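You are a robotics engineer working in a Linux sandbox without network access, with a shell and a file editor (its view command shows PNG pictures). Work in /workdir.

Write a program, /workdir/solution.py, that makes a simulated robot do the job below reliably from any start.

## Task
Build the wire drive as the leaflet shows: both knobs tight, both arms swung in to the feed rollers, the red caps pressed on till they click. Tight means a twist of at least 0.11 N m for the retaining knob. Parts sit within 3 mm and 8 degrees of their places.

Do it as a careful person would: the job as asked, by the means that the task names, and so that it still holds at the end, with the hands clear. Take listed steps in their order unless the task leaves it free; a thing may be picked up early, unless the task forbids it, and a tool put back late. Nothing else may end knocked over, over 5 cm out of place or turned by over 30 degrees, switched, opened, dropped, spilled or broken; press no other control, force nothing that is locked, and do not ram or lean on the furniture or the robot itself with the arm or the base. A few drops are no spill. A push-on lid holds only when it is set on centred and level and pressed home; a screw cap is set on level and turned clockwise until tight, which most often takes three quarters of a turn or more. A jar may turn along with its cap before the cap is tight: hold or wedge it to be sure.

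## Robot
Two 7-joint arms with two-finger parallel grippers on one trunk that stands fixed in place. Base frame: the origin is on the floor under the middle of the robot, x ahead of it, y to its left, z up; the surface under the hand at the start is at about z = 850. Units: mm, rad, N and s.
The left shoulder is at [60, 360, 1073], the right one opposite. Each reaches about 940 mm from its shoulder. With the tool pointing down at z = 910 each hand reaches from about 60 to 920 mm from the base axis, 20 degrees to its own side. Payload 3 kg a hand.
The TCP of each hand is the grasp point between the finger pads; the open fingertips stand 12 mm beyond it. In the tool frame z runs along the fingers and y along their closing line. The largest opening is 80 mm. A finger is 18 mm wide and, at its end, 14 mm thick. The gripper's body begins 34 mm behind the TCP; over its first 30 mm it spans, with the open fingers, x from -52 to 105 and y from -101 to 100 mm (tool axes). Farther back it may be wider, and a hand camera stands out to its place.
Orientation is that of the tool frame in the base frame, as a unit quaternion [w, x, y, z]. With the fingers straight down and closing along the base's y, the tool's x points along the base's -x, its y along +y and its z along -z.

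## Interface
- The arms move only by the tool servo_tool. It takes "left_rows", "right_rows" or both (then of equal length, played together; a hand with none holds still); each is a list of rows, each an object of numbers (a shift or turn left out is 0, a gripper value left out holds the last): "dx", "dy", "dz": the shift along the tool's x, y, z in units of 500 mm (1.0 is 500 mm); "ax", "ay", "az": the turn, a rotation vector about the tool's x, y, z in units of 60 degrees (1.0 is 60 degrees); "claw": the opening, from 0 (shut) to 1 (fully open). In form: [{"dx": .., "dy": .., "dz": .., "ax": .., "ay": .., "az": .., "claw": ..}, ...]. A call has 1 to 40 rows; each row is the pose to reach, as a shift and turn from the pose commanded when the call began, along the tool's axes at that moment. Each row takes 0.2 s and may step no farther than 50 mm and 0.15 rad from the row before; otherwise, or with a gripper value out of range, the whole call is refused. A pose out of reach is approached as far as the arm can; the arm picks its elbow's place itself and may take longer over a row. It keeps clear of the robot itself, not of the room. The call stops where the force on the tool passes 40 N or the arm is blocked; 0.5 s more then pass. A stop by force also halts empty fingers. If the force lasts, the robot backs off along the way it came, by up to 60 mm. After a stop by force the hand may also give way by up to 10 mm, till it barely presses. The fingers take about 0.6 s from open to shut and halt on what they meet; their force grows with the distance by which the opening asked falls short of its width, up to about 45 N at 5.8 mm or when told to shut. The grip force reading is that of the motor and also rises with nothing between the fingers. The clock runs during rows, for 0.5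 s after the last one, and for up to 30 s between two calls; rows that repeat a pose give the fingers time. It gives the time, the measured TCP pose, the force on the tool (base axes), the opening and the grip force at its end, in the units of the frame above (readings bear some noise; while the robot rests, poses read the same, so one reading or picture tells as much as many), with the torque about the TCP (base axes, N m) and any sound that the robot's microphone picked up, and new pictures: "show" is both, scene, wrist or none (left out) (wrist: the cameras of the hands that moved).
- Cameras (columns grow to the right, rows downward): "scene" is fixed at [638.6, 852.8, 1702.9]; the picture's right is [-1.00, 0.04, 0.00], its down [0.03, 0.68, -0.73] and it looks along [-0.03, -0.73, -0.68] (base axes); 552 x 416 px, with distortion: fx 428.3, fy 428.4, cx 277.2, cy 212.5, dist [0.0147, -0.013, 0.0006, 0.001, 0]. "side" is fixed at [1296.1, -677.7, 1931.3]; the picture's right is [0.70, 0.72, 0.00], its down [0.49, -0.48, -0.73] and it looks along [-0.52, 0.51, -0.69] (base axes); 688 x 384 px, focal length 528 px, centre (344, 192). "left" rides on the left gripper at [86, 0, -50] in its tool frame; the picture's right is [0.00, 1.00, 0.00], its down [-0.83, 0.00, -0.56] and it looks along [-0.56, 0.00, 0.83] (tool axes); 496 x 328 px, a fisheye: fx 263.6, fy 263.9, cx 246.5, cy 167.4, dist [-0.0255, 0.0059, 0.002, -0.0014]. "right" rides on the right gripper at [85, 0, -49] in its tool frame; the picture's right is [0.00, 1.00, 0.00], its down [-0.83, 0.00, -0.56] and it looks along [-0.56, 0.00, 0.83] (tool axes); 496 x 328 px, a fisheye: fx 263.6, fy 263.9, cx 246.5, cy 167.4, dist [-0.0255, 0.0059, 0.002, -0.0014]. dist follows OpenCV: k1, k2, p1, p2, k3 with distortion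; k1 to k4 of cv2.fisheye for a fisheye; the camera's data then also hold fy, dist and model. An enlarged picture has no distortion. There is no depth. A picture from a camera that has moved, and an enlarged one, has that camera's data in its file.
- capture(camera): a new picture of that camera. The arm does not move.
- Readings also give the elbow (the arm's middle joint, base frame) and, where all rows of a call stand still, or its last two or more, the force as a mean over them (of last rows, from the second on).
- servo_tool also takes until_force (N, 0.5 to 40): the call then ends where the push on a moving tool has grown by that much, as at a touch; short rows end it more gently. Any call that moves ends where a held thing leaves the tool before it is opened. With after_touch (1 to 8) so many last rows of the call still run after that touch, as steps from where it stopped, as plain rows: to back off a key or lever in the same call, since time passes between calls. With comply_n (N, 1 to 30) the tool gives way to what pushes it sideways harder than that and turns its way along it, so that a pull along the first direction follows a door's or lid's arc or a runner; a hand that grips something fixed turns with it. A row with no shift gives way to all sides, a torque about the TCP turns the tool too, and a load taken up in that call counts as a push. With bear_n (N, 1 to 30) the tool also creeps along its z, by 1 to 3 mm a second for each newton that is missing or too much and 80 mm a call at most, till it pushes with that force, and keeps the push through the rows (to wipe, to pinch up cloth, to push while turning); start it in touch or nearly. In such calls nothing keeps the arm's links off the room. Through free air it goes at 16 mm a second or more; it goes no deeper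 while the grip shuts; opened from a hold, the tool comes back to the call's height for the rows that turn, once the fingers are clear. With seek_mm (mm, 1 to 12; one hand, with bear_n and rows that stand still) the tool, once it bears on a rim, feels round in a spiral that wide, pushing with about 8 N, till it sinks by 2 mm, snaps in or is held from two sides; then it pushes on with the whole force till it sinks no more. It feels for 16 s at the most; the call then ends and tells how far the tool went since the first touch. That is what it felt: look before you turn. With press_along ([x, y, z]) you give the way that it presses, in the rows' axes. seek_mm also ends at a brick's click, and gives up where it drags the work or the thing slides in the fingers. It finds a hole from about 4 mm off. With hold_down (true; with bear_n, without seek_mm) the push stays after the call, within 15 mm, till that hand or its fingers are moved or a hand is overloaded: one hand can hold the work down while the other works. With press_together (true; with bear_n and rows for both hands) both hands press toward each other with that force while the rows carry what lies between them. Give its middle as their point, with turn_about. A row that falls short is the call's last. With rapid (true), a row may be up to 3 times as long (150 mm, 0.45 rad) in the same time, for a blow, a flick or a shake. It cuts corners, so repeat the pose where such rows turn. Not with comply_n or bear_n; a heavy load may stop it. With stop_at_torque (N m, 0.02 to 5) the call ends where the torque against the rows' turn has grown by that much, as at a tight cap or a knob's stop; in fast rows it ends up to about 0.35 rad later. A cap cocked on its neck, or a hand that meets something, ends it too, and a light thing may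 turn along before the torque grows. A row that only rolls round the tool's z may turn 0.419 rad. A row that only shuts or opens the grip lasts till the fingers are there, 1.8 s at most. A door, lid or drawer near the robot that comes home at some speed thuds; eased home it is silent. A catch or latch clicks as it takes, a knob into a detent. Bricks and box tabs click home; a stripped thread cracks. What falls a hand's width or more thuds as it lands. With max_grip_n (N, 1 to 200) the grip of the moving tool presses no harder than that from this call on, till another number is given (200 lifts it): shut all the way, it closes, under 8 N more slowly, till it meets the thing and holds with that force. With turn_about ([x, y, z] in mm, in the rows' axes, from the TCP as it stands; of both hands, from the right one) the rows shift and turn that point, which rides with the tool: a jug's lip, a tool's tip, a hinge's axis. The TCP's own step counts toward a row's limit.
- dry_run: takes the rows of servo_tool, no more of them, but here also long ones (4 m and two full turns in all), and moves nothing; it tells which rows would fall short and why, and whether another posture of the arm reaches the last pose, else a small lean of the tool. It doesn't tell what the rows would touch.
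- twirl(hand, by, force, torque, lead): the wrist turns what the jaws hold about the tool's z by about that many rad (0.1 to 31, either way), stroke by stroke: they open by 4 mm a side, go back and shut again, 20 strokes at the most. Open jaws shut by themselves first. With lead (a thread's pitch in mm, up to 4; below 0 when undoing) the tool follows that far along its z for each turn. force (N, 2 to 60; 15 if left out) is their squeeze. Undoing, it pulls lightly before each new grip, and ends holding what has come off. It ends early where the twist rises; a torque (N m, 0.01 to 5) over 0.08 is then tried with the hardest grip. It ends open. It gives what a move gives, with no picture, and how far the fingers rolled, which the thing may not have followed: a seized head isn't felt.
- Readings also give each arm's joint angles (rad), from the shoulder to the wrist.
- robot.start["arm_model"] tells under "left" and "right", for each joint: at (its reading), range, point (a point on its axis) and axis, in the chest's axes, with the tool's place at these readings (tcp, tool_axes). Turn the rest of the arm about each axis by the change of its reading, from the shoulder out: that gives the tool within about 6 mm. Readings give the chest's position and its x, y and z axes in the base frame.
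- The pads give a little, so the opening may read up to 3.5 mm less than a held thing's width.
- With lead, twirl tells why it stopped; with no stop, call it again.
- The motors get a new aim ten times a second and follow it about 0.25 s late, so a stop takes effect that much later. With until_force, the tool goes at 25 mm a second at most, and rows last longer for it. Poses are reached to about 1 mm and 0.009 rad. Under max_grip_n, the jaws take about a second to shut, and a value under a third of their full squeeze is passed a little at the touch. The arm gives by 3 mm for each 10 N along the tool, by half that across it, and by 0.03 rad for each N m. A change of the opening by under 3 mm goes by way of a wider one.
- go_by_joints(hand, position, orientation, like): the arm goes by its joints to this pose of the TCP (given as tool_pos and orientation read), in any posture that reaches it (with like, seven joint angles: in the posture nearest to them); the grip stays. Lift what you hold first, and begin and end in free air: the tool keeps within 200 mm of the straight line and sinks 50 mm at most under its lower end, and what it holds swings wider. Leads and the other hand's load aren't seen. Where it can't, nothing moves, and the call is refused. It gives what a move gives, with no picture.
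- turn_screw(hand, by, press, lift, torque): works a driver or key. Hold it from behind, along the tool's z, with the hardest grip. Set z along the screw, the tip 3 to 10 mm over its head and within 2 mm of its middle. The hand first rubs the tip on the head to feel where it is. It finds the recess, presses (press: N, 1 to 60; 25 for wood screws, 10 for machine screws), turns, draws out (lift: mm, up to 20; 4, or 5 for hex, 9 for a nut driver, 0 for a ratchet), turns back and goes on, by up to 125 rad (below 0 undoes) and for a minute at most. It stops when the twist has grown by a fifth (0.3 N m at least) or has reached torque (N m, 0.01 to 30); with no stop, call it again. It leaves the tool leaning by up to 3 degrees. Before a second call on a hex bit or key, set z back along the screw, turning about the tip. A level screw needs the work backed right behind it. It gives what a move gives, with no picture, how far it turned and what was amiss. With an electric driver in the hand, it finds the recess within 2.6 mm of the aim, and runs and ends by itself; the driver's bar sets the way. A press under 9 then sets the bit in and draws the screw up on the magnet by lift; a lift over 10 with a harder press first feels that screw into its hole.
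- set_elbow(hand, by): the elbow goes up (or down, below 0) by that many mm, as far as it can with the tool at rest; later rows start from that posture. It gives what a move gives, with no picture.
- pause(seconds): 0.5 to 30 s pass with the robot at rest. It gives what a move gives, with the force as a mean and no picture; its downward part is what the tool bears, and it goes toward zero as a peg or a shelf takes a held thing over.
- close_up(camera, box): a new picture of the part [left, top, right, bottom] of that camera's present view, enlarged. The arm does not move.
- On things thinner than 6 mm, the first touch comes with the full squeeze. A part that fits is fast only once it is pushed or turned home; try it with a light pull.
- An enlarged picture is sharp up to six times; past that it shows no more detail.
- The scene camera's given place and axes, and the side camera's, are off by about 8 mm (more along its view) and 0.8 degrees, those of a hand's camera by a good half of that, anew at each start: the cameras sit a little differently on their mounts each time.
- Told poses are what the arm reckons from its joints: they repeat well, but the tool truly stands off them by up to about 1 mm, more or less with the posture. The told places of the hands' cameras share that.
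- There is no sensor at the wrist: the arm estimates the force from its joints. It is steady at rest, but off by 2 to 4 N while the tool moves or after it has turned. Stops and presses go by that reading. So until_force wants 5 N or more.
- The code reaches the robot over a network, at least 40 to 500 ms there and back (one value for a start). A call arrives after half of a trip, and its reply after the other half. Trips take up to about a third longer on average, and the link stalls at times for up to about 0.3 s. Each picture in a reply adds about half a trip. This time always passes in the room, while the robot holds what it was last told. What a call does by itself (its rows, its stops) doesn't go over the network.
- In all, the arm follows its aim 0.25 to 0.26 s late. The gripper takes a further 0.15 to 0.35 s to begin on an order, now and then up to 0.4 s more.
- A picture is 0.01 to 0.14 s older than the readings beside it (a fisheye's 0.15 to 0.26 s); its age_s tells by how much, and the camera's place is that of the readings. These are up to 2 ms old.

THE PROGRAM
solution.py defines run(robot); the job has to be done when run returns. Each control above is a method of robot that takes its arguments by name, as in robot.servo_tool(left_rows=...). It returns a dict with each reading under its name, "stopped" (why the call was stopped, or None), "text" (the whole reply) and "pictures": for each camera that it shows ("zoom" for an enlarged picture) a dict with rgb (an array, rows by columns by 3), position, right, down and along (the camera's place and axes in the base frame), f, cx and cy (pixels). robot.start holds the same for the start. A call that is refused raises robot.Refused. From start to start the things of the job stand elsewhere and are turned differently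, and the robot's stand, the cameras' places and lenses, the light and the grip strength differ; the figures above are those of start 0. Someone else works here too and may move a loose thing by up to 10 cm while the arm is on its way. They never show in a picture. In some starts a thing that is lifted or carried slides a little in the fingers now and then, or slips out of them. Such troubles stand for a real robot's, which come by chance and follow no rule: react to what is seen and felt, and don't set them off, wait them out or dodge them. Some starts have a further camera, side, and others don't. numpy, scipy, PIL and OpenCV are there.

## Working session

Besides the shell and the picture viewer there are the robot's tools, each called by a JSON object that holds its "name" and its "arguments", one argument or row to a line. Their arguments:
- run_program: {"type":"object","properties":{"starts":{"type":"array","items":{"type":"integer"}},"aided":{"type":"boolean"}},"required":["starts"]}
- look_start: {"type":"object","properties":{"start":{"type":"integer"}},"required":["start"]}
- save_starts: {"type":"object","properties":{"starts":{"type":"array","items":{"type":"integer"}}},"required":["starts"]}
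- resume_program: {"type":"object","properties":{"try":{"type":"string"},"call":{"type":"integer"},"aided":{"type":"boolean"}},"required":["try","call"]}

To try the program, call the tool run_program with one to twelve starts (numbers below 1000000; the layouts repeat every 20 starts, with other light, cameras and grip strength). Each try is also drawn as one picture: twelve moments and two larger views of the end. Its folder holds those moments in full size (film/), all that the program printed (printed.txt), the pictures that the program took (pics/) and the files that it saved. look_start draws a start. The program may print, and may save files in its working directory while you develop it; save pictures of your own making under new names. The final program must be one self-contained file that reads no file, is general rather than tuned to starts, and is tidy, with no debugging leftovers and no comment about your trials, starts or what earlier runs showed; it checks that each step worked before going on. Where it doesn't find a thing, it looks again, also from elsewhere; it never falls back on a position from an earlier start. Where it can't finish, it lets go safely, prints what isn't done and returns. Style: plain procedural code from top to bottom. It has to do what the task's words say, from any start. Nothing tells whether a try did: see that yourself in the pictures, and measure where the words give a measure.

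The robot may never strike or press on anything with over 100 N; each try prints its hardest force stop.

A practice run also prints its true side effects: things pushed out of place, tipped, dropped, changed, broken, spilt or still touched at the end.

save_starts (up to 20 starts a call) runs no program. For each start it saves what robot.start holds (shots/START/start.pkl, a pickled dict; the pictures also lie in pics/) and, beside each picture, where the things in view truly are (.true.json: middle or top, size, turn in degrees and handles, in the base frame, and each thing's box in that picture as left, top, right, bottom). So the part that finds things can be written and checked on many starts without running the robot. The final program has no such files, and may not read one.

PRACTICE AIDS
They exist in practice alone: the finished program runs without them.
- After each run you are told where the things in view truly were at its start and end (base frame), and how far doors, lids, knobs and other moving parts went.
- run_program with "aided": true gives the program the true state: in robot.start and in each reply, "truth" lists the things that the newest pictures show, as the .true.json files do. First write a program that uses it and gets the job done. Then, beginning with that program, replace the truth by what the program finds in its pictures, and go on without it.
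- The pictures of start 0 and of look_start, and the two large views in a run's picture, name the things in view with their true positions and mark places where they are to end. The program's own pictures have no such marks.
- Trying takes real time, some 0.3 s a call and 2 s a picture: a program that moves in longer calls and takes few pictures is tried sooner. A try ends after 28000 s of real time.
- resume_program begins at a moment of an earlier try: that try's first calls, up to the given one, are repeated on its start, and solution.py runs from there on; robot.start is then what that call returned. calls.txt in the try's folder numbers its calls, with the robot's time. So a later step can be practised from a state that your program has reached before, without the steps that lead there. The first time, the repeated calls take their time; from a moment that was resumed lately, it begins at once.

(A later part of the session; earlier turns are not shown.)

```bash
cd /workdir && cat src/55_room.py src/60_calibrate.py
```

```text
# ---------------------------------------------------------------- the hand's shape and the room around it

TIP = 12.0
NOMINAL_TABLE = 850.0
world = dict(housing=None, bench=None, boards=[], loose=[], fitted=[], held=None, placed={}, fast=set(), failed=[])


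def finger_solids(opening):
    solids = []
    for T in (frame([0, opening / 2, 0]), frame([0, -opening / 2, 0], rz(180))):
        solids += [box([-9, 0, -6], [9, 14.5, TIP], T), box([-10, 9, -16], [10, 21, -6], T), box([-10.5, 11, -34], [10.5, 26.5, -16], T)]
    return solids


def skin(lo, hi, step):
    """Points all over the faces of a box."""
    grid = np.stack(np.meshgrid(*(np.linspace(a, b, int(np.ceil((b - a) / step)) + 1) for a, b in zip(lo, hi))), -1).reshape(-1, 3)
    return grid[((grid == lo) | (grid == hi)).any(1)]


FINGER = np.vstack([skin([-9, 0, -6], [9, 14.5, TIP], 3.7), skin([-10, 9, -15], [10, 20.5, -11], 5),
                    skin([-10.5, 12, -32], [10.5, 26.5, -22], 5.3)])
BODY = np.vstack([skin([-22, -101, -50], [22, 101, -34], 12), skin([-31, -102, -100], [31, 102, -75], 35),
                  skin([-52, -18, -77], [-29, 18, -41], 12), skin([-45, -45, -200], [45, 45, -107], 45),
                  apply(frame([89, 0, -64], ry(-34)), skin([-13, -13, -13], [13, 13, 13], 13)), [[65, 0, -70], [45, 0, -80]]])


def finger_points(opening):
    one = FINGER + [0, opening / 2, 0]
    return np.vstack([one, one * [1, -1, 1]])


def table_level():
    return NOMINAL_TABLE if world['housing'] is None else world['housing'][2, 3] - PLATE_HEIGHT


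def solids_of(part):
    return moved(SHAPES[part['kind']]['solids'], part['T'])


def middle_of(part):
    return apply(part['T'], SHAPES[part['kind']]['middle'])


def seat_of(site):
    return world['housing'] @ site['seat']


def move_housing(T):
    for part in world['fitted']:
        part['T'] = T @ inv(world['housing']) @ part['T']
    world['housing'] = T


def tackle():
    """The table and what stands round the working area, as blocks: from x, to x, from y, to y, height."""
    table = [(-900, 900, -1500, 1500, 0)]
    fixture = [(200, 900, -202, 80, 16), (222, 900, -25, 70, 45), (238, 900, -175, -75, 110)]
    leaflet = [(385, 900, -40, 450, 270)]
    torch = [(180, 275, -1500, -492, 55), (135, 900, -1500, -575, 60), (90, 900, -1500, -690, 90)]
    linear_axis = [(-46, 30, 480, 1500, 15), (280, 900, 480, 1500, 15), (-900, 900, 555, 1500, 130), (150, 900, 550, 1500, 250)]
    on_table = frame([*world['bench'][:2, 3], table_level()], world['bench'][:3, :3])
    return [box([x0, y0, -99], [x1, y1, height], on_table) for x0, x1, y0, y1, height in table + fixture + leaflet + torch + linear_axis]


def obstacles(without=None):
    """All that the hand must keep off: the tackle, the housing, the boards and the parts."""
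    solids = tackle() + moved(HOUSING['solids'], world['housing'])
    for T in world['boards']:
        solids += moved(BOARD['solids'], T)
    for part in world['loose'] + world['fitted']:
        if part is not without:
            solids += solids_of(part)
    return solids


def can_take(hand, T):
    """Whether the arm can put the tool at a pose with its wrist and forearm clear of everything."""
    angles = solve(hand, T)
    if angles is None or world['bench'] is None:
        return angles is not None
    _, axes, places = forward(hand, angles)
    forearm = np.linspace(places[3], places[4], 7)
    spine = np.vstack([forearm, forearm[4:] + 70 * axes[5], places[4] + 85 * axes[5], apply(T, [[0, 0, -190], [0, 0, -255]])])
    return distance(obstacles() if spine[:, 2].min() < table_level() + 170 else tackle(), spine).min() > 70


def near(solids, point, reach):
    return [solid for solid in solids if distance([solid], np.array([point]))[0] < reach]


def room_for(T, opening, solids):
    """How much room (mm) the hand has at a pose; its body asks for 4 mm more than its fingers do."""
    return min(distance(solids, apply(T, finger_points(opening))).min(), distance(solids, apply(T, BODY)).min() - 4)


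def backed(T, by):
    """The pose T drawn back along the tool."""
    return T @ frame([0, 0, -by])


def raised(hand, T, height):
    """The pose T, at least that high over the table, and drawn toward the shoulder if the arm asks for that."""
    T = shifted(T, [0, 0, max(table_level() + height - T[2, 3], 0)])
    inward = unit((shoulder(hand) - T[:3, 3]) * [1, 1, 0])
    return next((shifted(T, by * inward) for by in range(0, 130, 20) if solve(hand, shifted(T, by * inward)) is not None), T)


def unwind(hand, goal):
    """Goes by the joints to high above goal, into the posture that the plans reckon with."""
    make_for(hand, raised(hand, tool(hand), 290), 120)
    goal = raised(hand, goal, 290)
    angles = solve(hand, goal)
    if angles is not None:
        x, y, z, w = Rotation.from_matrix(goal[:3, :3]).as_quat().tolist()
        reply = call('go_by_joints', hand=hand, position=goal[:3, 3].tolist(), orientation=[w, x, y, z], like=angles.tolist())
        if reply['stopped']:
            raise Trouble(reply['stopped'])


def travel(hand, goal, opening=None):
    """Goes up, across above everything on the table, and down to goal."""
    start = tool(hand)
    if norm(goal[:2, 3] - start[:2, 3]) > 8 or norm(rotvec(goal[:3, :3] @ start[:3, :3].T)) > 0.15:
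        droop = max(-(BODY @ T[2, :3]).min() for T in [start] + path(hand, goal, 400))
        up, across = (raised(hand, T, 135 + max(droop + 10, 0)) for T in (start, goal))
        there = (up[2, 3] < start[2, 3] + 3 or make_for(hand, up, 120)) and make_for(hand, across, opening=opening)
        angles = solve(hand, across)
        if not there or angles is not None and np.abs(joints(hand) - angles).max() > 1:
            unwind(hand, goal)
        elif norm(across[:3, 3] - goal[:3, 3]) < 0.1:
            return
    go(hand, goal, opening=opening)


def park(hand):
    """Takes a hand out of the other's way."""
    home = frame([350, 560 * SIDE[hand], 1220], DOWN)
    if norm(tool(hand)[:3, 3] - home[:3, 3]) > 20:
        travel(hand, home)
# ---------------------------------------------------------------- the housing, and the hand cameras' true mounts

def bearing(hand, point):
    return heading(np.asarray(point)[:2] - shoulder(hand)[:2])


def aim_at(hand, point, away, turn=0, tilt=15):
    """Takes the camera to a point, turned so far from the arm's bearing or as near to that as it can."""
    park(OTHER[hand])
    solids = obstacles() if world['housing'] is not None else []
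    for more_turn, more_tilt in (0, 0), (0, -15), (-45, 0), (45, 0), (-90, 0), (-90, -15), (-180, 0), (-180, -20), (0, -30):
        view = aimed(hand, point, away, bearing(hand, point) + turn + more_turn, tilt + more_tilt)
        if can_take(hand, view) and room_for(view, 80, solids) > 20:
            return travel(hand, view, 80)
    raise Trouble(f'the {hand} camera cannot get to {np.round(point[:2])}')


def look(hand, point, radius, *view):
    aim_at(hand, point, *view)
    return (mosaic if 100 < radius < 200 else zoom)(hand, point, radius)


def find_housing(first_turn=0):
    """The housing's rough pose, from the first of several views that shows it."""
    poses = np.array([frame(axes=rz(yaw)) for yaw in range(0, 360, 3)])
    views = ('left', 610, 20), ('right', 610, -20), ('left', 610, 260), ('right', 610, -260), ('left', 440, 20), ('right', 780, -20)
    for turn, (hand, x, y) in itertools.product((first_turn, first_turn - 60), views):
        spot, fits = np.array([x, y, table_level() + PLATE_HEIGHT]), []
        with contextlib.suppress(Trouble):
            pic = look(hand, spot, 250, 380, turn, 12)
            for _, T in scan(from_above(pic, spot, 330, 3), HOUSING, poses, spot, 220, 4):
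                for start in T, turned(T, rz(180)):
                    fits.append(fit(HOUSING, start, [pic], [8, 6, 5, 4, 3, 2, 2], (start, np.diag([0, 0, 0, 1e5, 1e5, 0])), 'rough'))
            T = max(fits, key=lambda T: merit(HOUSING, T, [pic], 1.5, 'rough'))
            if merit(HOUSING, T, [pic], 1.5, 'rough') > 330:
                return frame(T[:3, 3], rz(heading(T[:3, 0])))
    raise Trouble('the housing is not in sight')


def solve_mount(hand, pics, plate_level=None):
    """Finds the mount and the housing's place with which all pictures of the housing agree."""
    told, start = bot['mount'][hand], world['housing']

    def unpack(x):
        return told @ frame(x[:3], rot(x[3:6])), turned(shifted(start, x[6:9]), rot([0, 0, x[9]]))

    def misses(x, seen):
        mount, housing = unpack(x)
        rows = [w * (((apply(inv(T @ mount) @ housing, on_housing) - in_camera) * across).sum(1) - miss)
                for T, on_housing, in_camera, across, miss, w in seen]
        return np.concatenate(rows + [0.01 * x[:3], x[3:6], [0 if plate_level is None else 2 * (housing[2, 3] - plate_level)]])

    x = np.zeros(10)
    for reaches, edges, spread in (([14, 12, 10, 8, 6, 4, 3, 2], 'rough', (-12, 0, 12)), ([6, 4, 3, 2, 1.5], 'rough', (0,)),
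                                   ([1.5, 1, 0.7], 'edges', (0,)), ([1, 0.7], 'edges', (0,))):
        mount, housing = unpack(x)
        seen = []
        for pic in pics:
            pic['cam'] = pic['tool'] @ mount
            fits = [fit(HOUSING, shifted(housing, [dx, dy, 0]), [pic], reaches, edges=edges) for dx in spread for dy in spread]
            T = max(fits, key=lambda T: merit(HOUSING, T, [pic], reaches[-1], edges))
            points, across, miss, good, weight = match(HOUSING, T, pic, reaches[-1], edges)
            seen.append((pic['tool'], apply(inv(T), points), apply(inv(pic['cam']), points), across @ pic['cam'][:3, :3], miss,
                         np.sqrt(good * weight / max(good @ weight, 1))))
        best = least_squares(misses, x, x_scale=[1, 1, 1, 0.005, 0.005, 0.005, 1, 1, 1, 0.005], args=(seen,))
        x = best.x
    if np.sqrt(2 * best.cost / len(pics)) > 0.6:
        raise Trouble(f'the pictures of the {hand} hand do not agree')
    bot['mount'][hand], world['housing'] = unpack(x)


def calibrate(hand, turn):
    """Looks at the housing from all round and touches its plate."""
    park(OTHER[hand])
    middle, pics = world['housing'][:3, 3], []
    ahead = bearing(hand, middle) + turn
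    for yaw, tilt, lean, aside in ((90, 5, 0, 0), (90, 5, 25, 0), (0, 8, 0, -75), (0, 8, 0, 75), (-90, 5, 25, 0),
                                   (-90, 5, 0, -75), (-180, 5, 0, 0), (-180, 34, 0, 0)):
        view = turned(aimed(hand, middle, 235, ahead + yaw, tilt), rz(ahead) @ ry(-lean) @ rz(-ahead), middle) @ frame([0, aside, 0])
        if can_take(hand, view):
            travel(hand, view, 80)
            pics.append(zoom(hand, middle, 140))
    solve_mount(hand, pics)
    spot = frame(apply(world['housing'], [-48, (75 + turn / 3) * SIDE[hand], TIP]), rz(ahead - 90) @ DOWN)
    travel(hand, shifted(spot, [0, 0, 45]), 5)
    go(hand, shifted(spot, [0, 0, 8]), 60)
    if not feel(hand, shifted(spot, [0, 0, -7]), 5, speed=8):
        raise Trouble('the plate was not felt')
    level = tool(hand)[2, 3] - TIP - 0.4  # after a touch the hand gives way a little
    go(hand, shifted(spot, [0, 0, 90]), 120, 80)
    solve_mount(hand, pics, level)


def get_bearings():
    """Finds the housing and calibrates both cameras on it."""
    for attempt in range(4):
        try:
            world['housing'] = world['bench'] = find_housing(-30 * attempt)
            for hand in SIDE:
                calibrate(hand, 12 * attempt)
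            world['bench'] = world['housing']
            return
        except Trouble as trouble:
            print(f'cameras: {trouble}')
    raise Trouble('the cameras could not be calibrated')
```

```bash
cd /workdir && cat src/65_find.py
```

```text
# ---------------------------------------------------------------- finding the boards and the parts

DOUBTFUL, SURE = 18.0, 42.0
FLAT = np.diag([0, 0, 1e3, 1e8, 1e8, 0])
COUNT = {'arm': 2, 'inlet guide': 1, 'middle guide': 1, 'pinion': 1, 'gear': 2, 'roller': 2, 'knob': 2, 'cap': 2}


def is_round(kind):
    return SHAPES[kind]['period'] < 90


def tinted(rgb, colour):
    r, g, b = np.moveaxis(rgb.astype(np.float32), -1, 0)
    if colour == 'red':
        return (r > 1.08 * np.maximum(g, b) + 10) & (r - g > 1.7 * (g - b))
    if colour == 'green':
        return (g > 1.06 * r + 6) & (g > 1.04 * b + 6)
    if colour == 'blue':
        return (b > 1.15 * r + 8) & (b > 1.03 * g + 2) | (b > 240) & (b > r + 15) & (b > g - 5)
    if colour == 'brass':
        return (b < 0.92 * g - 4) & (r > 0.95 * g) & (r < 1.6 * g)
    return np.ptp([r, g, b], axis=0) < 0.18 * g + 10


def colour_share(kind, T, pics):
    """How much of the part's main body has its colour in the pictures."""
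    shape = SHAPES[kind]
    _, into, half = shape['solids'][0]
    points = apply(T @ inv(into), np.array(list(itertools.product((-0.55, 0, 0.55), repeat=3))) * half + [0, 0, 0.4 * half[2]])
    return np.mean([tinted(sample(pic['rgb'], project(pic, points)[0][None]), shape['colour']).mean() for pic in pics])


def ground():
    """What loose parts can lie on."""
    return [box([-900, -1500, -99], [900, 1500, 0], shifted(world['housing'], [0, 0, -PLATE_HEIGHT]))] + [
        solid for T in world['boards'] for solid in moved(BOARD['solids'], T)] + moved(HOUSING['solids'], world['housing'])


def at_rest(kind, T, solids, slack):
    """Whether a part could lie so: it sinks into nothing, and what it touches lies round its middle."""
    points = apply(T, SHAPES[kind]['edges'][::2, :3])
    gaps = distance(solids, points)
    feet = (points[gaps < slack] - apply(T, SHAPES[kind]['middle'])) @ np.array([rz(a)[0] for a in range(0, 360, 45)]).T
    return gaps.min() > -slack and len(feet) > 0 and feet.max(0).min() > -slack


def leanings(steepest, step):
    """Turns that lean a thing every way, about step degrees apart, in three bands of steepness."""
    return [[rot(np.radians(a) * rz(b)[:, 0]) for a in band for b in np.linspace(0, 360, round(360 * np.sin(np.radians(a)) / step), False)]
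            for band in np.array_split(np.arange(step, steepest, step), 3)]


def resting_poses(kind, spot, half, fine):
    """Groups of poses in which a part may lie with its middle near a spot: flat on each level, and leaning."""
    shape, table = SHAPES[kind], table_level()
    reach = np.abs(shape['edges'][:, :3] - shape['middle']).max() + half
    levels, outward = [table], []
    for T, size, level in [(T, BOARD_SIZE[:2] / 2, T[2, 3] + BOARD_SIZE[2]) for T in world['boards']] + [
            (world['housing'], PLATE_SIZE / 2, table + PLATE_HEIGHT)]:
        place = apply(inv(T), spot)[:2]
        beyond = np.abs(place) - size
        if beyond.max() < half:
            levels = [level] + levels * bool(beyond.max() > -half)
        if beyond.max() < reach and T is not world['housing']:
            ways = [T[:3, i] * np.sign(place[i]) for i in (0, 1) if beyond[i] > -reach + 10]
            outward += ways + ([unit(ways[0] + ways[1])] if len(ways) == 2 else [])
    if fine:
        bands = leanings(58, 7) if is_round(kind) else leanings(40, 13)
    else:
        askew, steep = ((-30, 0, 30), (14, 23, 32, 41, 50)) if is_round(kind) else ((0,), (14, 28))
        bands = [[rot(np.radians(a) * rz(b + 90) @ way) for a in steep for b in askew for way in outward]] * bool(outward)
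    spins = [rz(shape['period'] * k / 3) for k in range(3 if fine and is_toothed(shape) else 1)]
    groups = [(rest['axes'], level) for level in levels for rest in shape['rests']]
    groups += [([lean @ axes for lean in leans for axes in rest['axes']], table if outward else levels[0])
               for leans in bands for rest in shape['rests'] if rest['leans']]
    for turns, level in groups:
        poses = np.tile(np.eye(4), (len(turns) * len(spins), 1, 1))
        poses[:, :3, :3] = [axes @ spin for axes in turns for spin in spins]
        poses[:, :2, 3] = -(poses[:, :2, :3] @ shape['middle'])
        poses[:, 2, 3] = level - spot[2] - lowest(shape['solids'], poses)
        yield poses


def guesses(view, kind, spot, half, fine=False):
    """Rough poses of a part near a spot that its edges and colour in a view speak for, as (merit, pose)."""
    shape, found = SHAPES[kind], []
    u, v = project(view, spot)[0].astype(int)
    n = int((half + (45 if kind == 'arm' else 10)) * view['f'] / (view['cam'][2, 3] - spot[2]))
    if tinted(view['rgb'][max(v - n, 0):v + n:4, max(u - n, 0):u + n:4], shape['colour']).sum() > 20:
        solids = near(ground(), spot, half + 90)
        pattern = shape['edges' if fine and is_toothed(shape) else 'pattern']
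        for poses in resting_poses(kind, spot, half, fine):
            found += [(score, T) for score, T in scan(view, dict(shape, pattern=pattern), poses, spot, half, 1 + (not fine) + 2 * (kind == 'arm'))
                      if score > 5 and colour_share(kind, T, [view]) > 0.3 and (fine or at_rest(kind, T, solids, 6))]
    return found


def showing(pics, point, count):
    """The pictures that have a point nearest their middle."""
    off = [np.abs(2 * project(pic, point)[0] / pic['rgb'].shape[1::-1] - 1).max() for pic in pics]
    return [pics[i] for i in np.argsort(off)[:count] if off[i] < max(0.9, min(off) + 0.01)]


def clash(a, b):
    return norm(middle_of(a) - middle_of(b)) < 100 and min(
        distance(solids_of(p), apply(q['T'], np.vstack([SHAPES[q['kind']]['edges'][::5, :3] * 0.9, SHAPES[q['kind']]['middle']]))).min()
        for p, q in ((a, b), (b, a))) < -2


def judge(shape, T, pics, reach):
    """A pose's merit and the share of its edges found, where each picture may be a little off by itself."""
    rates = []
    for pic in pics:
        along = pic['cam'][:3, 2]
        weight = np.diag([0.3] * 3 + [1e6] * 3)
        weight[:3, :3] += 10 * np.outer(along, along)
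        eased = fit(shape, T, [pic], [2.5, 1.8, 1.2, 0.8, reach], (T, weight))
        rates.append(rate(shape, eased, [pic], reach))
    share, length = np.array(rates).T
    return float(np.mean((share - 0.2) * length)), float(share.mean())


def discount_known(pic):
    """The picture, with the edges of the boards and of the housing's plate set aside, and all that the housing hides."""
    known = np.zeros(pic['rgb'].shape[:2], np.uint8)
    rims = [(T, BOARD_SIZE[:2] / 2, z) for T in world['boards'] for z in (15.5, 0)] + [(world['housing'], PLATE_SIZE / 2, -0.5)]
    for T, (x, y), z in rims:
        corners = apply(T, [[-x, -y, z], [x, -y, z], [x, y, z], [-x, y, z]])
        for a, b in zip(corners, np.roll(corners, 1, 0)):
            pixels, depth = project(pic, np.linspace(a, b, 30))
            if depth.max() > 100 and (z != 0 or np.cross(b - a, pic['cam'][:3, 3] - a)[2] > 0):
                width = 2.6 * pic['f'] / norm(pic['point'] - pic['cam'][:3, 3])
                cv2.polylines(known, [pixels[depth > 100].round().astype(np.int32)], False, 1, round(width))
    return dict(pic, known=known, screens=pic['screens'] + moved(HOUSING['solids'], shifted(world['housing'], [0, 0, -1.5])))


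def examine(kind, pics, spot, half):
    """The likeliest part of that kind within half (mm) of a spot in pictures, or None."""
    shape, fits = SHAPES[kind], []
    pics = [discount_known(pic) for pic in pics]
    solids = near(ground(), spot, half + 90) + [solid for part in world['loose'] + world['fitted'] for solid in solids_of(part)
                                                if half + 8 < norm(middle_of(part)[:2] - spot[:2]) < 150]

    def as_part(T):
        score, share = judge(shape, T, pics, 0.5)
        doubt = (1 if at_rest(kind, T, solids, 5) else 0.5) * (1 if colour_share(kind, T, pics) > 0.3 else 0.4)
        doubt *= distance(ground(), apply(T, [shape['middle']]))[0] > -6
        return dict(kind=kind, T=T, merit=min(score, score * doubt), share=share)

    for pic in pics:
        view = from_above(pic, spot, half + 65, 1.2) if kind == 'arm' else from_above(pic, spot, half + 42, 0.9)
        for _, start in sorted(guesses(view, kind, spot, half, True), key=lambda guess: -guess[0])[:10]:
            fits.append(as_part(refine(shape, start, [pic], np.diag([0, 0, 3, 300, 300, 0]), 1.5 if is_round(kind) else 3.5, 0.5)))
    if fits:
        best = max(fits, key=lambda part: part['merit'])['T']
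        starts = [best] + [best @ turned(np.eye(4), flip, shape['middle']) for flip in shape['flips']]
        fits = [as_part(refine(shape, start, pics, np.diag([0, 0, 2, 100, 100, 0]), 1.5, 0.6)) for start in starts]
    return max((part for part in fits if part['share'] > 0.3 and part['merit'] > DOUBTFUL), key=lambda part: part['merit'], default=None)


def note(part):
    """Adds a part to the loose ones, unless a surer one takes up its place; drops those whose place it takes."""
    rivals = [other for other in world['loose'] + world['fitted'] if clash(part, other)]
    if all(other['merit'] < part['merit'] for other in rivals):
        for other in rivals:
            forget(other)
        world['loose'].append(part)


def forget(part):
    world['loose'] = [other for other in world['loose'] if other is not part]


def missing(kind):
    return sum(part['kind'] == kind and part['merit'] > SURE for part in world['loose'] + world['fitted']) < COUNT[kind]


def detect(pics, kinds):
    """Notes the parts of these kinds that pictures of the table show."""
    hints = {kind: [] for kind in kinds}
    for pic in pics:
        middle, n = pic['point'], round(pic['radius'] / 45)
        view = from_above(discount_known(pic), middle, 1.15 * pic['radius'], 1.2)
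        for x, y, kind in itertools.product(np.arange(n) - (n - 1) / 2, np.arange(n) - (n - 1) / 2, kinds):
            hints[kind] += [(score, apply(T, SHAPES[kind]['middle'])) for score, T in guesses(view, kind, middle + [60 * x, 60 * y, 0], 33)]
    for kind, _ in itertools.product(kinds, range(10)):
        taken = [solid for part in world['loose'] + world['fitted'] if part['merit'] > SURE for solid in solids_of(part)]
        left = [hint for hint in hints[kind] if distance(taken, hint[1][None])[0] > 5]
        if left and missing(kind):
            place = max(left, key=lambda hint: hint[0])[1]
            hints[kind] = [hint for hint in left if norm(hint[1][:2] - place[:2]) > 12]
            for pic in showing(pics, place, 2):
                part = examine(kind, [pic], place, 12)
                if part:
                    note(part)
                    if part['merit'] > SURE:
                        break


def settled(part, pics):
    """The part let down on what it lies on, and squared with that where it lies flat."""
    shape, T = SHAPES[part['kind']], part['T']
    if shape['two_faced'] and T[2, 2] < 0:
        T = T @ turned(np.eye(4), rx(180), shape['middle'])
    up = T[2, :3]
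    flats = [[0, 0, 1], [0, 0, -1]] + ([unit(up * [1, 1, 0])] if is_round(part['kind']) else [*np.eye(3)[:2], *-np.eye(3)[:2]])
    flat = max(flats, key=lambda flat: up @ flat)
    lies_flat = angle(up, flat) < 6
    if lies_flat:
        T = turned(T, swing(T[:3, :3] @ flat, [0, 0, 1]), apply(T, shape['middle']))
    drop = min((table_level() + height - lowest(shape['solids'], T) for height in (0, BOARD_SIZE[2], PLATE_HEIGHT)), key=abs)
    T = shifted(T, [0, 0, drop * (abs(drop) < 4)])
    return dict(part, T=fit(shape, T, pics, [1.2, 0.9, 0.6], (T, np.diag([0, 0, 1e4, 1e8, 1e8, 0]))))


# ---------------------------------------------------------------- searching the table

def hands_for(*points):
    """Both hands, first the one with the shorter reach to these points."""
    return sorted(SIDE, key=lambda hand: max(norm(point[:2] - shoulder(hand)[:2]) for point in points))


def look_by(hands, *view):
    """A picture from the first of these hands that can take it."""
    try:
        return look(hands[0], *view)
    except Trouble:
        return look(hands[1], *view)


def find_board(point):
    """The pose of a parts board near a point."""
    poses = np.array([frame(axes=rz(yaw)) for yaw in range(-90, 90, 2)])
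    for turn in 0, -90, 45:
        pic = look_by(hands_for(point), point, 230, 380, turn)
        fits = [fit(BOARD, T, [pic], [6, 4, 3, 2, 1.5], (T, FLAT))
                for _, T in scan(from_above(pic, point, 300, 3), BOARD, poses, point - [0, 0, BOARD_SIZE[2]], 130, 3)]
        T = max(fits, key=lambda T: merit(BOARD, T, [pic], 1.5))
        if merit(BOARD, T, [pic], 1.5) > 150:
            return T
    raise Trouble('no board is there')


def survey(kinds, attempt=0):
    """Pictures the whole working area, each attempt from other places, and notes the boards and parts in it."""
    level = BOARD_SIZE[2] - PLATE_HEIGHT
    xs, ys = ((-125, 55), (410, 250, 85)) if attempt % 2 == 0 else ((-215, -45, 125), (490, 330, 170, 20))
    boards, pics = [], []
    for side in -1, 1:
        with contextlib.suppress(Trouble):
            boards.append(find_board(apply(world['bench'], [0, 305 * side, level])))
        for i, y in enumerate(ys[::-side]):
            for x in xs[::(-1) ** i]:
                point = apply(world['bench'], [x, y * side, level])
                with contextlib.suppress(Trouble):
                    pics.append(look_by(hands_for(point), point, 130, 300, -60 * (attempt // 2), 18))
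    if len(boards) >= len(world['boards']):
        world['boards'] = [fit(BOARD, T, showing(pics, T[:3, 3], 6), [3, 2, 1.5, 1], (T, FLAT)) for T in boards]
    detect(pics, kinds)


def look_around(point):
    """Finds out anew what lies near a point."""
    for part in world['loose']:
        if norm(middle_of(part)[:2] - point[:2]) < 150:
            part['merit'] = min(part['merit'], DOUBTFUL)
    point = np.r_[point[:2], table_level() + BOARD_SIZE[2]]
    detect([look_by(hands_for(point), point, 160, 300, 0, 18)], list(COUNT))


def inspect(part, site):
    """The part as it lies now, from two close pictures; None if it is not there."""
    kind, point = part['kind'], middle_of(part)
    hands = hands_for(point, seat_of(site)[:3, 3])
    forget(part)
    pics = [look_by(hands, point, 70 if kind == 'arm' else 50, 190, turn, 12) for turn in (0, -90)]
    found = examine(kind, pics, point, 20)
    if found is None or found['share'] < 0.34 or found['merit'] < 30 or any(clash(found, other) for other in world['fitted']):
        return None
    found = dict(settled(found, pics), merit=max(found['merit'], 2 * SURE))
    for other in [other for other in world['loose'] if clash(found, other)]:
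        forget(other)
    world['loose'].append(found)
    return found


def find_part(site):
    """A loose part for a site, freshly measured."""
    kind, place = site['kind'], apply(world['housing'], site['seat'][:3, 3] * [1, 3, 1])
    for attempt in range(5):
        if attempt:
            survey([kind], attempt - 1)
        for _ in range(8):
            known = [part for part in world['loose'] if part['kind'] == kind]
            if not known:
                break
            part = min(known, key=lambda part: (-min(part['merit'], SURE), not part.get('handled'), norm(middle_of(part) - place)))
            found = inspect(part, site)
            if found:
                return found
            if part['merit'] > SURE:
                look_around(middle_of(part))
    raise Trouble(f'no {kind} is to be found')
```

```bash
cd /workdir && cat src/70_plan.py src/75_handle.py
```

```text
# ---------------------------------------------------------------- planning grips
# A grip G is the tool's pose in the part's frame; its inverse P is the part's pose in the tool's frame.

ROOM = 1.2
SWUNG_OUT = 12.0
LEANED = np.array([frame(axes=ry(tilt) @ DOWN) for tilt in range(-60, 70, 3)])
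LOWEST_FINGER = (LEANED[:, 2, :3] @ FINGER.T).min(1)
LOWEST_BODY = (LEANED[:, 2, :3] @ BODY.T).min(1) - 4


def bite(hold, G):
    """How much (mm) of a hold's patch lies well under the pads; G is in the hold's frame."""
    x, _, z = apply(inv(G), hold['patch']).T
    return np.clip(np.min([9 - np.abs(x), z + 6, TIP - z], axis=0) / 3, 0, 1).mean() * hold['height']


def overhang(kind, G):
    """How far beside the closing line a part's middle lies in a grip; its weight turns it about that line."""
    return abs(apply(inv(G), SHAPES[kind]['middle'])[0])


def upright_grips(part):
    """Grips along the part's axis, in which it can go straight on its pins, as (cost, grip, width)."""
    shape = SHAPES[part['kind']]
    for hold, higher in itertools.product(shape['holds'], (0, 2.5, 5, 7.5)):
        G = frame([0, 0, shape['tips'] + TIP + higher], DOWN)
        if bite(hold, G) > 4 and hold['width'] < 30 + 20 * is_round(part['kind']):
            for spun in (hold['T'] @ turned(G, rz(spin)) for spin in hold['spins']):
                lever = overhang(part['kind'], spun)
                if lever < 17:
                    yield higher + 3 * (hold is not shape['holds'][0]) + 0.4 * lever, spun, hold['width']


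def drop_costs(kind, P):
    """For each lean of the tool, how far from upright a part is once let go, and how far the hand is above its foot."""
    poses = LEANED @ P
    tilt = np.degrees(np.arccos(np.clip(poses[:, 2, 2], -1, 1)))
    askew = np.abs(wrap(tilt, 90))
    foot = lowest(SHAPES[kind]['solids'], poses)
    tube_down = (kind == 'inlet guide') & (poses[:, 2, 0] < -0.5)
    cost = np.where((askew < 23) & ~tube_down & (LOWEST_FINGER - foot > ROOM), 100 * np.round(tilt / 90) + askew, np.inf)
    return cost, LOWEST_BODY - foot


def relay_cost(part, G):
    """What it costs to take a part with a grip and lay it down anew: less the nearer to upright it will lie."""
    level = (part['T'] @ G)[2]
    floor = min(lowest(SHAPES[part['kind']]['solids'], part['T']), table_level() + 1)
    if min((FINGER @ level[:3]).min(), (BODY @ level[:3]).min() - 4) + level[3] < floor + ROOM:
        return np.inf
    cost, spare = drop_costs(part['kind'], inv(G))
    return cost[spare > ROOM].min(initial=np.inf) + 0.5 * max(overhang(part['kind'], G) - 10, 0)


def leaned_grips(part):
    """Grips on a part's holds at any lean of the tool, as (cost, grip, width)."""
    T = part['T']
    for hold in SHAPES[part['kind']]['holds']:
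        for spin in hold['spins']:
            base = hold['T'] @ frame(axes=rz(spin + heading(T[2, :3]) * (len(hold['spins']) > 2)))
            up = (T @ base)[2, :3]
            for tilt in range(-48, 64, 6) if abs(up[1]) < 0.3 else ():
                aim = frame([0, 0, hold['aim']], ry(heading([up[2], up[0]]) + tilt) @ DOWN)
                for aside, back in itertools.product((-6, -3, 0, 3, 6), (0, 2, 4, 6, 8, 10, 13, 16, 18)):
                    G = aim @ frame([aside, 0, -back])
                    held = bite(hold, G)
                    if held > 4.5:
                        yield relay_cost(part, base @ G) + 1.5 * max(12 - held, 0) + 0.3 * abs(aside) + 0.05 * abs(tilt), base @ G, hold['width']


def rough_grips(part):
    """Grips across a part from any side, with the pads on whatever stands out most."""
    points = SHAPES[part['kind']]['edges'][:, :3]
    for yaw, tilt in itertools.product(range(0, 360, 10), range(-45, 46, 15)):
        aim = inv(part['T']) @ frame(middle_of(part), rz(yaw) @ ry(tilt) @ DOWN)
        for aside, back in itertools.product((-6, -3, 0, 3, 6), (-3, 0, 3, 6, 9)):
            G = aim @ frame([aside, 0, -back])
            x, y, z = apply(inv(G), points).T
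            firm, close = (np.abs(x) < 7) & (z > -4) & (z < TIP - 2), (np.abs(x) < 14) & (z < TIP + 5)
            if firm.any() and np.ptp(y[close]) - 1 < np.ptp(y[firm]) < 60:
                ends = np.c_[x, y, z][firm][[y[firm].argmin(), y[firm].argmax()]]
                G = G @ frame([0, ends[:, 1].mean(), 0])
                yield relay_cost(part, G) + 0.5 * abs(aside) + 0.3 * back + 0.1 * abs(tilt), G, np.ptp(y[firm])


def reachable(hand, *poses):
    """Whether the arm can take these poses, the first of which must not have failed it before."""
    return not any(hand == who and norm(T[:3, 3] - poses[0][:3, 3]) < 15 and norm(rotvec(T[:3, :3] @ poses[0][:3, :3].T)) < 0.4
                   for who, T in world['failed']) and all(can_take(hand, T) for T in poses)


def strain(hand, T):
    """How far the wrist is turned from the middle of its range at a pose."""
    return abs(wrap(heading(-T[:3, 0]) - bearing(hand, T[:3, 3]) + 45))


def way_in(part, G, width, solids):
    """The widest opening with which the fingers get round a part, and the room that they have; None if there is none."""
    goal, own = part['T'] @ G, moved(SHAPES[part['kind']]['solids'], inv(G))
    if room_for(goal, width, solids) > ROOM and distance(own, finger_points(width + 1.5)).min() > 0:
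        for opening in width + 14, width + 9, width + 6:
            if room_for(goal, opening, solids) > ROOM and min(room_for(frame([0, 0, -back]), opening, own) for back in (0, 8, 16)) > 1.7:
                room = min(room_for(backed(goal, back), opening, solids) for back in (4, 12, 24, 40))
                if room > ROOM:
                    return opening, room


def way_on(hand, site, P, width):
    """The pose (in the housing's frame) in which a held part goes on its pins with room for the hand, or None."""
    kind, H = site['kind'], world['housing']
    solids = near(obstacles(), seat_of(site)[:3, 3], 150)
    spins = [SWUNG_OUT * np.sign(site['seat'][1, 3])] if kind == 'arm' else range(0, 360, 10 if is_round(kind) else SHAPES[kind]['period'])
    options = []
    for spin in spins:
        seat = site['seat'] @ frame(axes=rz(spin))
        goal = H @ seat @ inv(P)
        ends = [goal] + [H @ site['seat'] @ inv(P)] * (kind == 'arm')
        room = min(room_for(shifted(T, [0, 0, 1.5]), opening, solids) for T in ends for opening in (width, width + 7))
        if room > 1.5:
            options.append((min(room, 3.5) - 0.004 * strain(hand, goal), seat, ends))
    for _, seat, ends in sorted(options, key=lambda option: -option[0]):
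        if reachable(hand, *ends, shifted(ends[0], [0, 0, 70])):
            return seat


def plan_direct(part, site):
    """The hand, grip, width and opening with which a part can go straight to its site, or None."""
    solids = near(obstacles(part), middle_of(part), 220)
    options, checked = [], {}
    for cost, G, width in upright_grips(part) if part['T'][2, 2] > 0.6 else ():
        way = way_in(part, G, width, solids)
        if way:
            options.append((cost - 0.4 * (way[0] - width) - 1.5 * min(way[1], 5), G, width, way[0]))
    for hand in hands_for(middle_of(part), seat_of(site)[:3, 3]):
        for _, G, width, opening in sorted(options, key=lambda option: option[0] + 0.01 * strain(hand, part['T'] @ option[1])):
            alike = (hand, width, G[2, 3], is_round(part['kind']) or heading(G[:3, 0]))
            if checked.get(alike, True) and reachable(hand, part['T'] @ G, backed(part['T'] @ G, 40)):
                checked[alike] = way_on(hand, site, inv(G), width) is not None
                if checked[alike]:
                    return hand, G, width, opening


def plan_regrip(part, site, grips):
    """The same for the best of these grips, in which the part can at least be laid down anew."""
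    hands = hands_for(middle_of(part), seat_of(site)[:3, 3])
    solids = near(obstacles(part), middle_of(part), 220)
    options = []
    for cost, G, width in sorted(grips, key=lambda grip: grip[0]):
        if cost >= min([option[0] for option in options] + [np.inf]):
            break
        way = way_in(part, G, width, solids)
        for hand in hands if way else ():
            if reachable(hand, part['T'] @ G, backed(part['T'] @ G, 40)):
                options.append((cost + 0.4 * (width + 14 - way[0]) + 1.5 * max(4 - way[1], 0) + 4 * hands.index(hand), hand, G, width, way[0]))
                break
    return min(options, key=lambda option: option[0])[1:] if options else None


def plan_pick(part, site):
    return plan_direct(part, site) or plan_regrip(part, site, leaned_grips(part)) or plan_regrip(part, site, rough_grips(part))


def free_spots(hand, site):
    """Places on the boards, else on the table, where a part can be put down and taken up again; the best first."""
    spots = []
    others = moved(HOUSING['solids'], world['housing']) + [solid for part in world['loose'] for solid in solids_of(part)]
    for x, y in itertools.product(range(-170, 130, 20), range(-440, 441, 20)):
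        spot = apply(world['bench'], [x, y, -PLATE_HEIGHT])
        inside = max([(BOARD_SIZE[:2] / 2 - np.abs(apply(inv(T), spot)[:2])).min() for T in world['boards']] + [-99])
        spot[2] += BOARD_SIZE[2] * (inside > 0)
        free = distance(others, spot[None])[0]
        stretch = min(max(norm(p[:2] - shoulder(who)[:2]) for p in (spot, seat_of(site)[:3, 3])) for who in SIDE)
        if abs(inside + 10) > 35 and free > 45 and norm(spot[:2] - shoulder(hand)[:2]) < 780:
            spots.append((min(free, 110) + min(abs(inside), 45) - 60 * (inside < 0) - max(stretch - 660, 0)
                          - 0.06 * norm(spot - tool(hand)[:3, 3]), spot))
    return [spot for _, spot in sorted(spots, key=lambda spot: -spot[0])]


def drop_poses(hand, site, P, width):
    """Poses of the tool at which a held part can be let go, first those that leave it nearest to upright."""
    shape, solids, spots = SHAPES[site['kind']], obstacles(), free_spots(hand, site)
    cost, spare = drop_costs(site['kind'], P)
    cost = cost + np.where(spare > ROOM, 0, np.where(spare > -12, 8, np.inf))
    for some in spots[:24], spots[24:200:4]:
        for i, spot in itertools.product(np.argsort(cost)[:np.isfinite(cost).sum()], some):
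            close = near(solids, spot, 230)
            for turn in 0, -30, 30, -60, 60, -90, 90, -120, 120, -150, 150, 180:
                goal = turned(LEANED[i], rz(bearing(hand, spot) - 45 + turn))
                goal = shifted(goal, spot - np.r_[apply(goal @ P, shape['middle'])[:2], lowest(shape['solids'], goal @ P)])
                if (all(room_for(backed(goal, back), width + 10, close) > ROOM + back / 10 for back in (0, 20, 40))
                        and distance(close, apply(shifted(goal @ P, [0, 0, 8]), shape['edges'][::9, :3])).min() > 7
                        and reachable(hand, goal, backed(goal, 45))):
                    yield goal


def leads_on(site, T):
    """Whether a part that is let go at a pose, upright or nearly, can go straight to its site however it settles."""
    T = turned(T, swing(T[:3, 2], [0, 0, 1]))
    return all(plan_direct(dict(kind=site['kind'], T=turned(T, rz(by))), site) for by in (-15, 15))


def plan_drop(hand, site, P, width):
    """The tool's pose at which to let go of a held part."""
    goals = list(itertools.islice(drop_poses(hand, site, P, width), 14))
    if not goals:
        world['failed'].clear()
        raise Trouble(f'there is no place to put the {site["kind"]} down')
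    return next((goal for goal in goals if (goal @ P)[2, 2] > 0.8 and leads_on(site, goal @ P)), goals[0])


# ---------------------------------------------------------------- picking up and putting down

def picture_of(hand, kind, T, margin):
    span = apply(T, SHAPES[kind]['edges'][:, :3])
    middle = (span.min(0) + span.max(0)) / 2
    return zoom(hand, middle, np.linalg.norm(span - middle, axis=1).max() + margin)


def is_held():
    held = world['held']
    return held is not None and abs(gap(held['hand']) - held['width'] + 1) < 3.2


def check_held():
    if not is_held():
        raise Trouble(f'the {world["held"]["kind"]} is not in the fingers')


def measure_held():
    """Brings the held part's pose in the fingers up to date with the hand's camera; tells whether it was made out."""
    check_held()
    held = world['held']
    shape, here = SHAPES[held['kind']], tool(held['hand'])
    pic = picture_of(held['hand'], held['kind'], here @ held['P'], 6)
    axes = np.kron(np.eye(2), here[:3, :3])
    loose, stiff = (axes @ np.diag([0.1, 1, 0.1, roll, pitch, 20]) @ axes.T for roll, pitch in ((3000, 100), (1e6, 1e6)))
    fits = []
    for shifts, pitches, yaws in (((-3, -1.5, 0, 1.5, 3), (0, -6, 6), (0,)), (range(-10, 11, 2), range(-24, 25, 8), (0,)),
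                                  ((-3, 0, 3), range(-32, 33, 8), range(-32, 33, 8))):
        turns = [turned(held['P'], ry(pitch) @ rz(yaw), [0, 0, 6]) for pitch in pitches for yaw in yaws]
        fits.append(best_of(shape, [here @ shifted(P, [x, 0, z]) for P in turns for x in shifts for z in shifts], pic, loose, 5))
        if fits[-1][1] > 0.42:
            break
    T, share = max(fits, key=lambda found: found[1])
    if share > 0.3:
        axis = (here @ held['P'])[:3, 2]
        if angle(T[:3, 2], axis) < 3:
            T = turned(T, swing(T[:3, 2], axis), apply(T, shape['middle']))
            T = fit(shape, T, [pic], [0.8, 0.6, 0.45, 0.35], (T, stiff))
        held['P'] = inv(here) @ T
    return share > 0.3


def take_hold(part, site, plan):
    """Grips a part as planned, after a last look from just above it."""
    kind, shape = part['kind'], SHAPES[part['kind']]
    if plan is None:
        world['failed'].clear()
        raise Trouble(f'there is no way to grip the {kind}')
    hand, G, width, opening = plan
    world['failed'].append((hand, part['T'] @ G))
    park(OTHER[hand])
    travel(hand, backed(part['T'] @ G, 40), opening)
    pic = picture_of(hand, kind, part['T'], 8)
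    starts = [shifted(part['T'], [x, y, 0]) for x in (-2, 0, 2) for y in (-2, 0, 2)]
    T, share = best_of(shape, starts, pic, np.diag([0.05, 0.05, 1e4, 1e8, 1e8, 100]), 3)
    if share < 0.27:
        raise Trouble(f'the {kind} is no longer where it was')
    if is_round(kind):
        G = inv(T) @ shifted(part['T'], T[:3, 3] - part['T'][:3, 3]) @ G
    goal = T @ G
    settle(hand, backed(goal, 24), 80)
    if feel(hand, goal, 7, speed=25) and (inv(tool(hand)) @ goal)[2, 3] > 2:
        raise Trouble(f'the fingers met something on their way to the {kind}')
    forget(part)
    world['held'] = dict(hand=hand, site=site, kind=kind, width=width, P=inv(G))
    grip(hand, 0)
    if 8 < gap(hand) < width - 3.5:  # it has turned as the fingers shut
        world['held']['width'] = gap(hand) + 1
    check_held()


def pick(part, site, plan):
    take_hold(part, site, plan)
    hand = world['held']['hand']
    make_for(hand, shifted(tool(hand), [0, 0, 45]), 70)
    measure_held()
    world['failed'].pop()


def let_go(wider):
    """Opens the fingers by that much and draws them back."""
    held, world['held'] = world['held'], None
    grip(held['hand'], held['width'] + wider, 4)
    make_for(held['hand'], backed(tool(held['hand']), 40), 70)


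def put_down():
    """Lays the held part on a free spot, turned as far toward upright as the hand can."""
    held = world['held']
    hand, solids = held['hand'], SHAPES[held['kind']]['solids']
    goal = plan_drop(hand, held['site'], held['P'], held['width'])
    floor = lowest(solids, goal @ held['P'])
    world['failed'].append((hand, goal))
    travel(hand, shifted(goal, [0, 0, 35]))
    leeway = 7 if measure_held() else 22
    goal = shifted(goal, [0, 0, floor - lowest(solids, goal @ held['P'])])
    if feel(hand, goal, 6, speed=20) and tool(hand)[2, 3] > goal[2, 3] + leeway:
        raise Trouble(f'the hand met something as it put the {held["kind"]} down')
    check_held()
    world['failed'].pop()
    world['loose'].append(dict(kind=held['kind'], T=tool(hand) @ held['P'], merit=2 * SURE, handled=True))
    let_go(10)


def make_room(part):
    """Moves the nearest neighbour that can be gripped away from a part; tells whether there was one."""
    for other in sorted(world['loose'], key=lambda other: norm(middle_of(other) - middle_of(part))):
        site = next(site for site in SITES if site['kind'] == other['kind'])
        if other is not part and norm(middle_of(other) - middle_of(part)) < 110 and not other.get('handled'):
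            other = inspect(other, site)
            plan = other and plan_pick(other, site)
            if plan:
                pick(other, site, plan)
                put_down()
                return True
    return False
```

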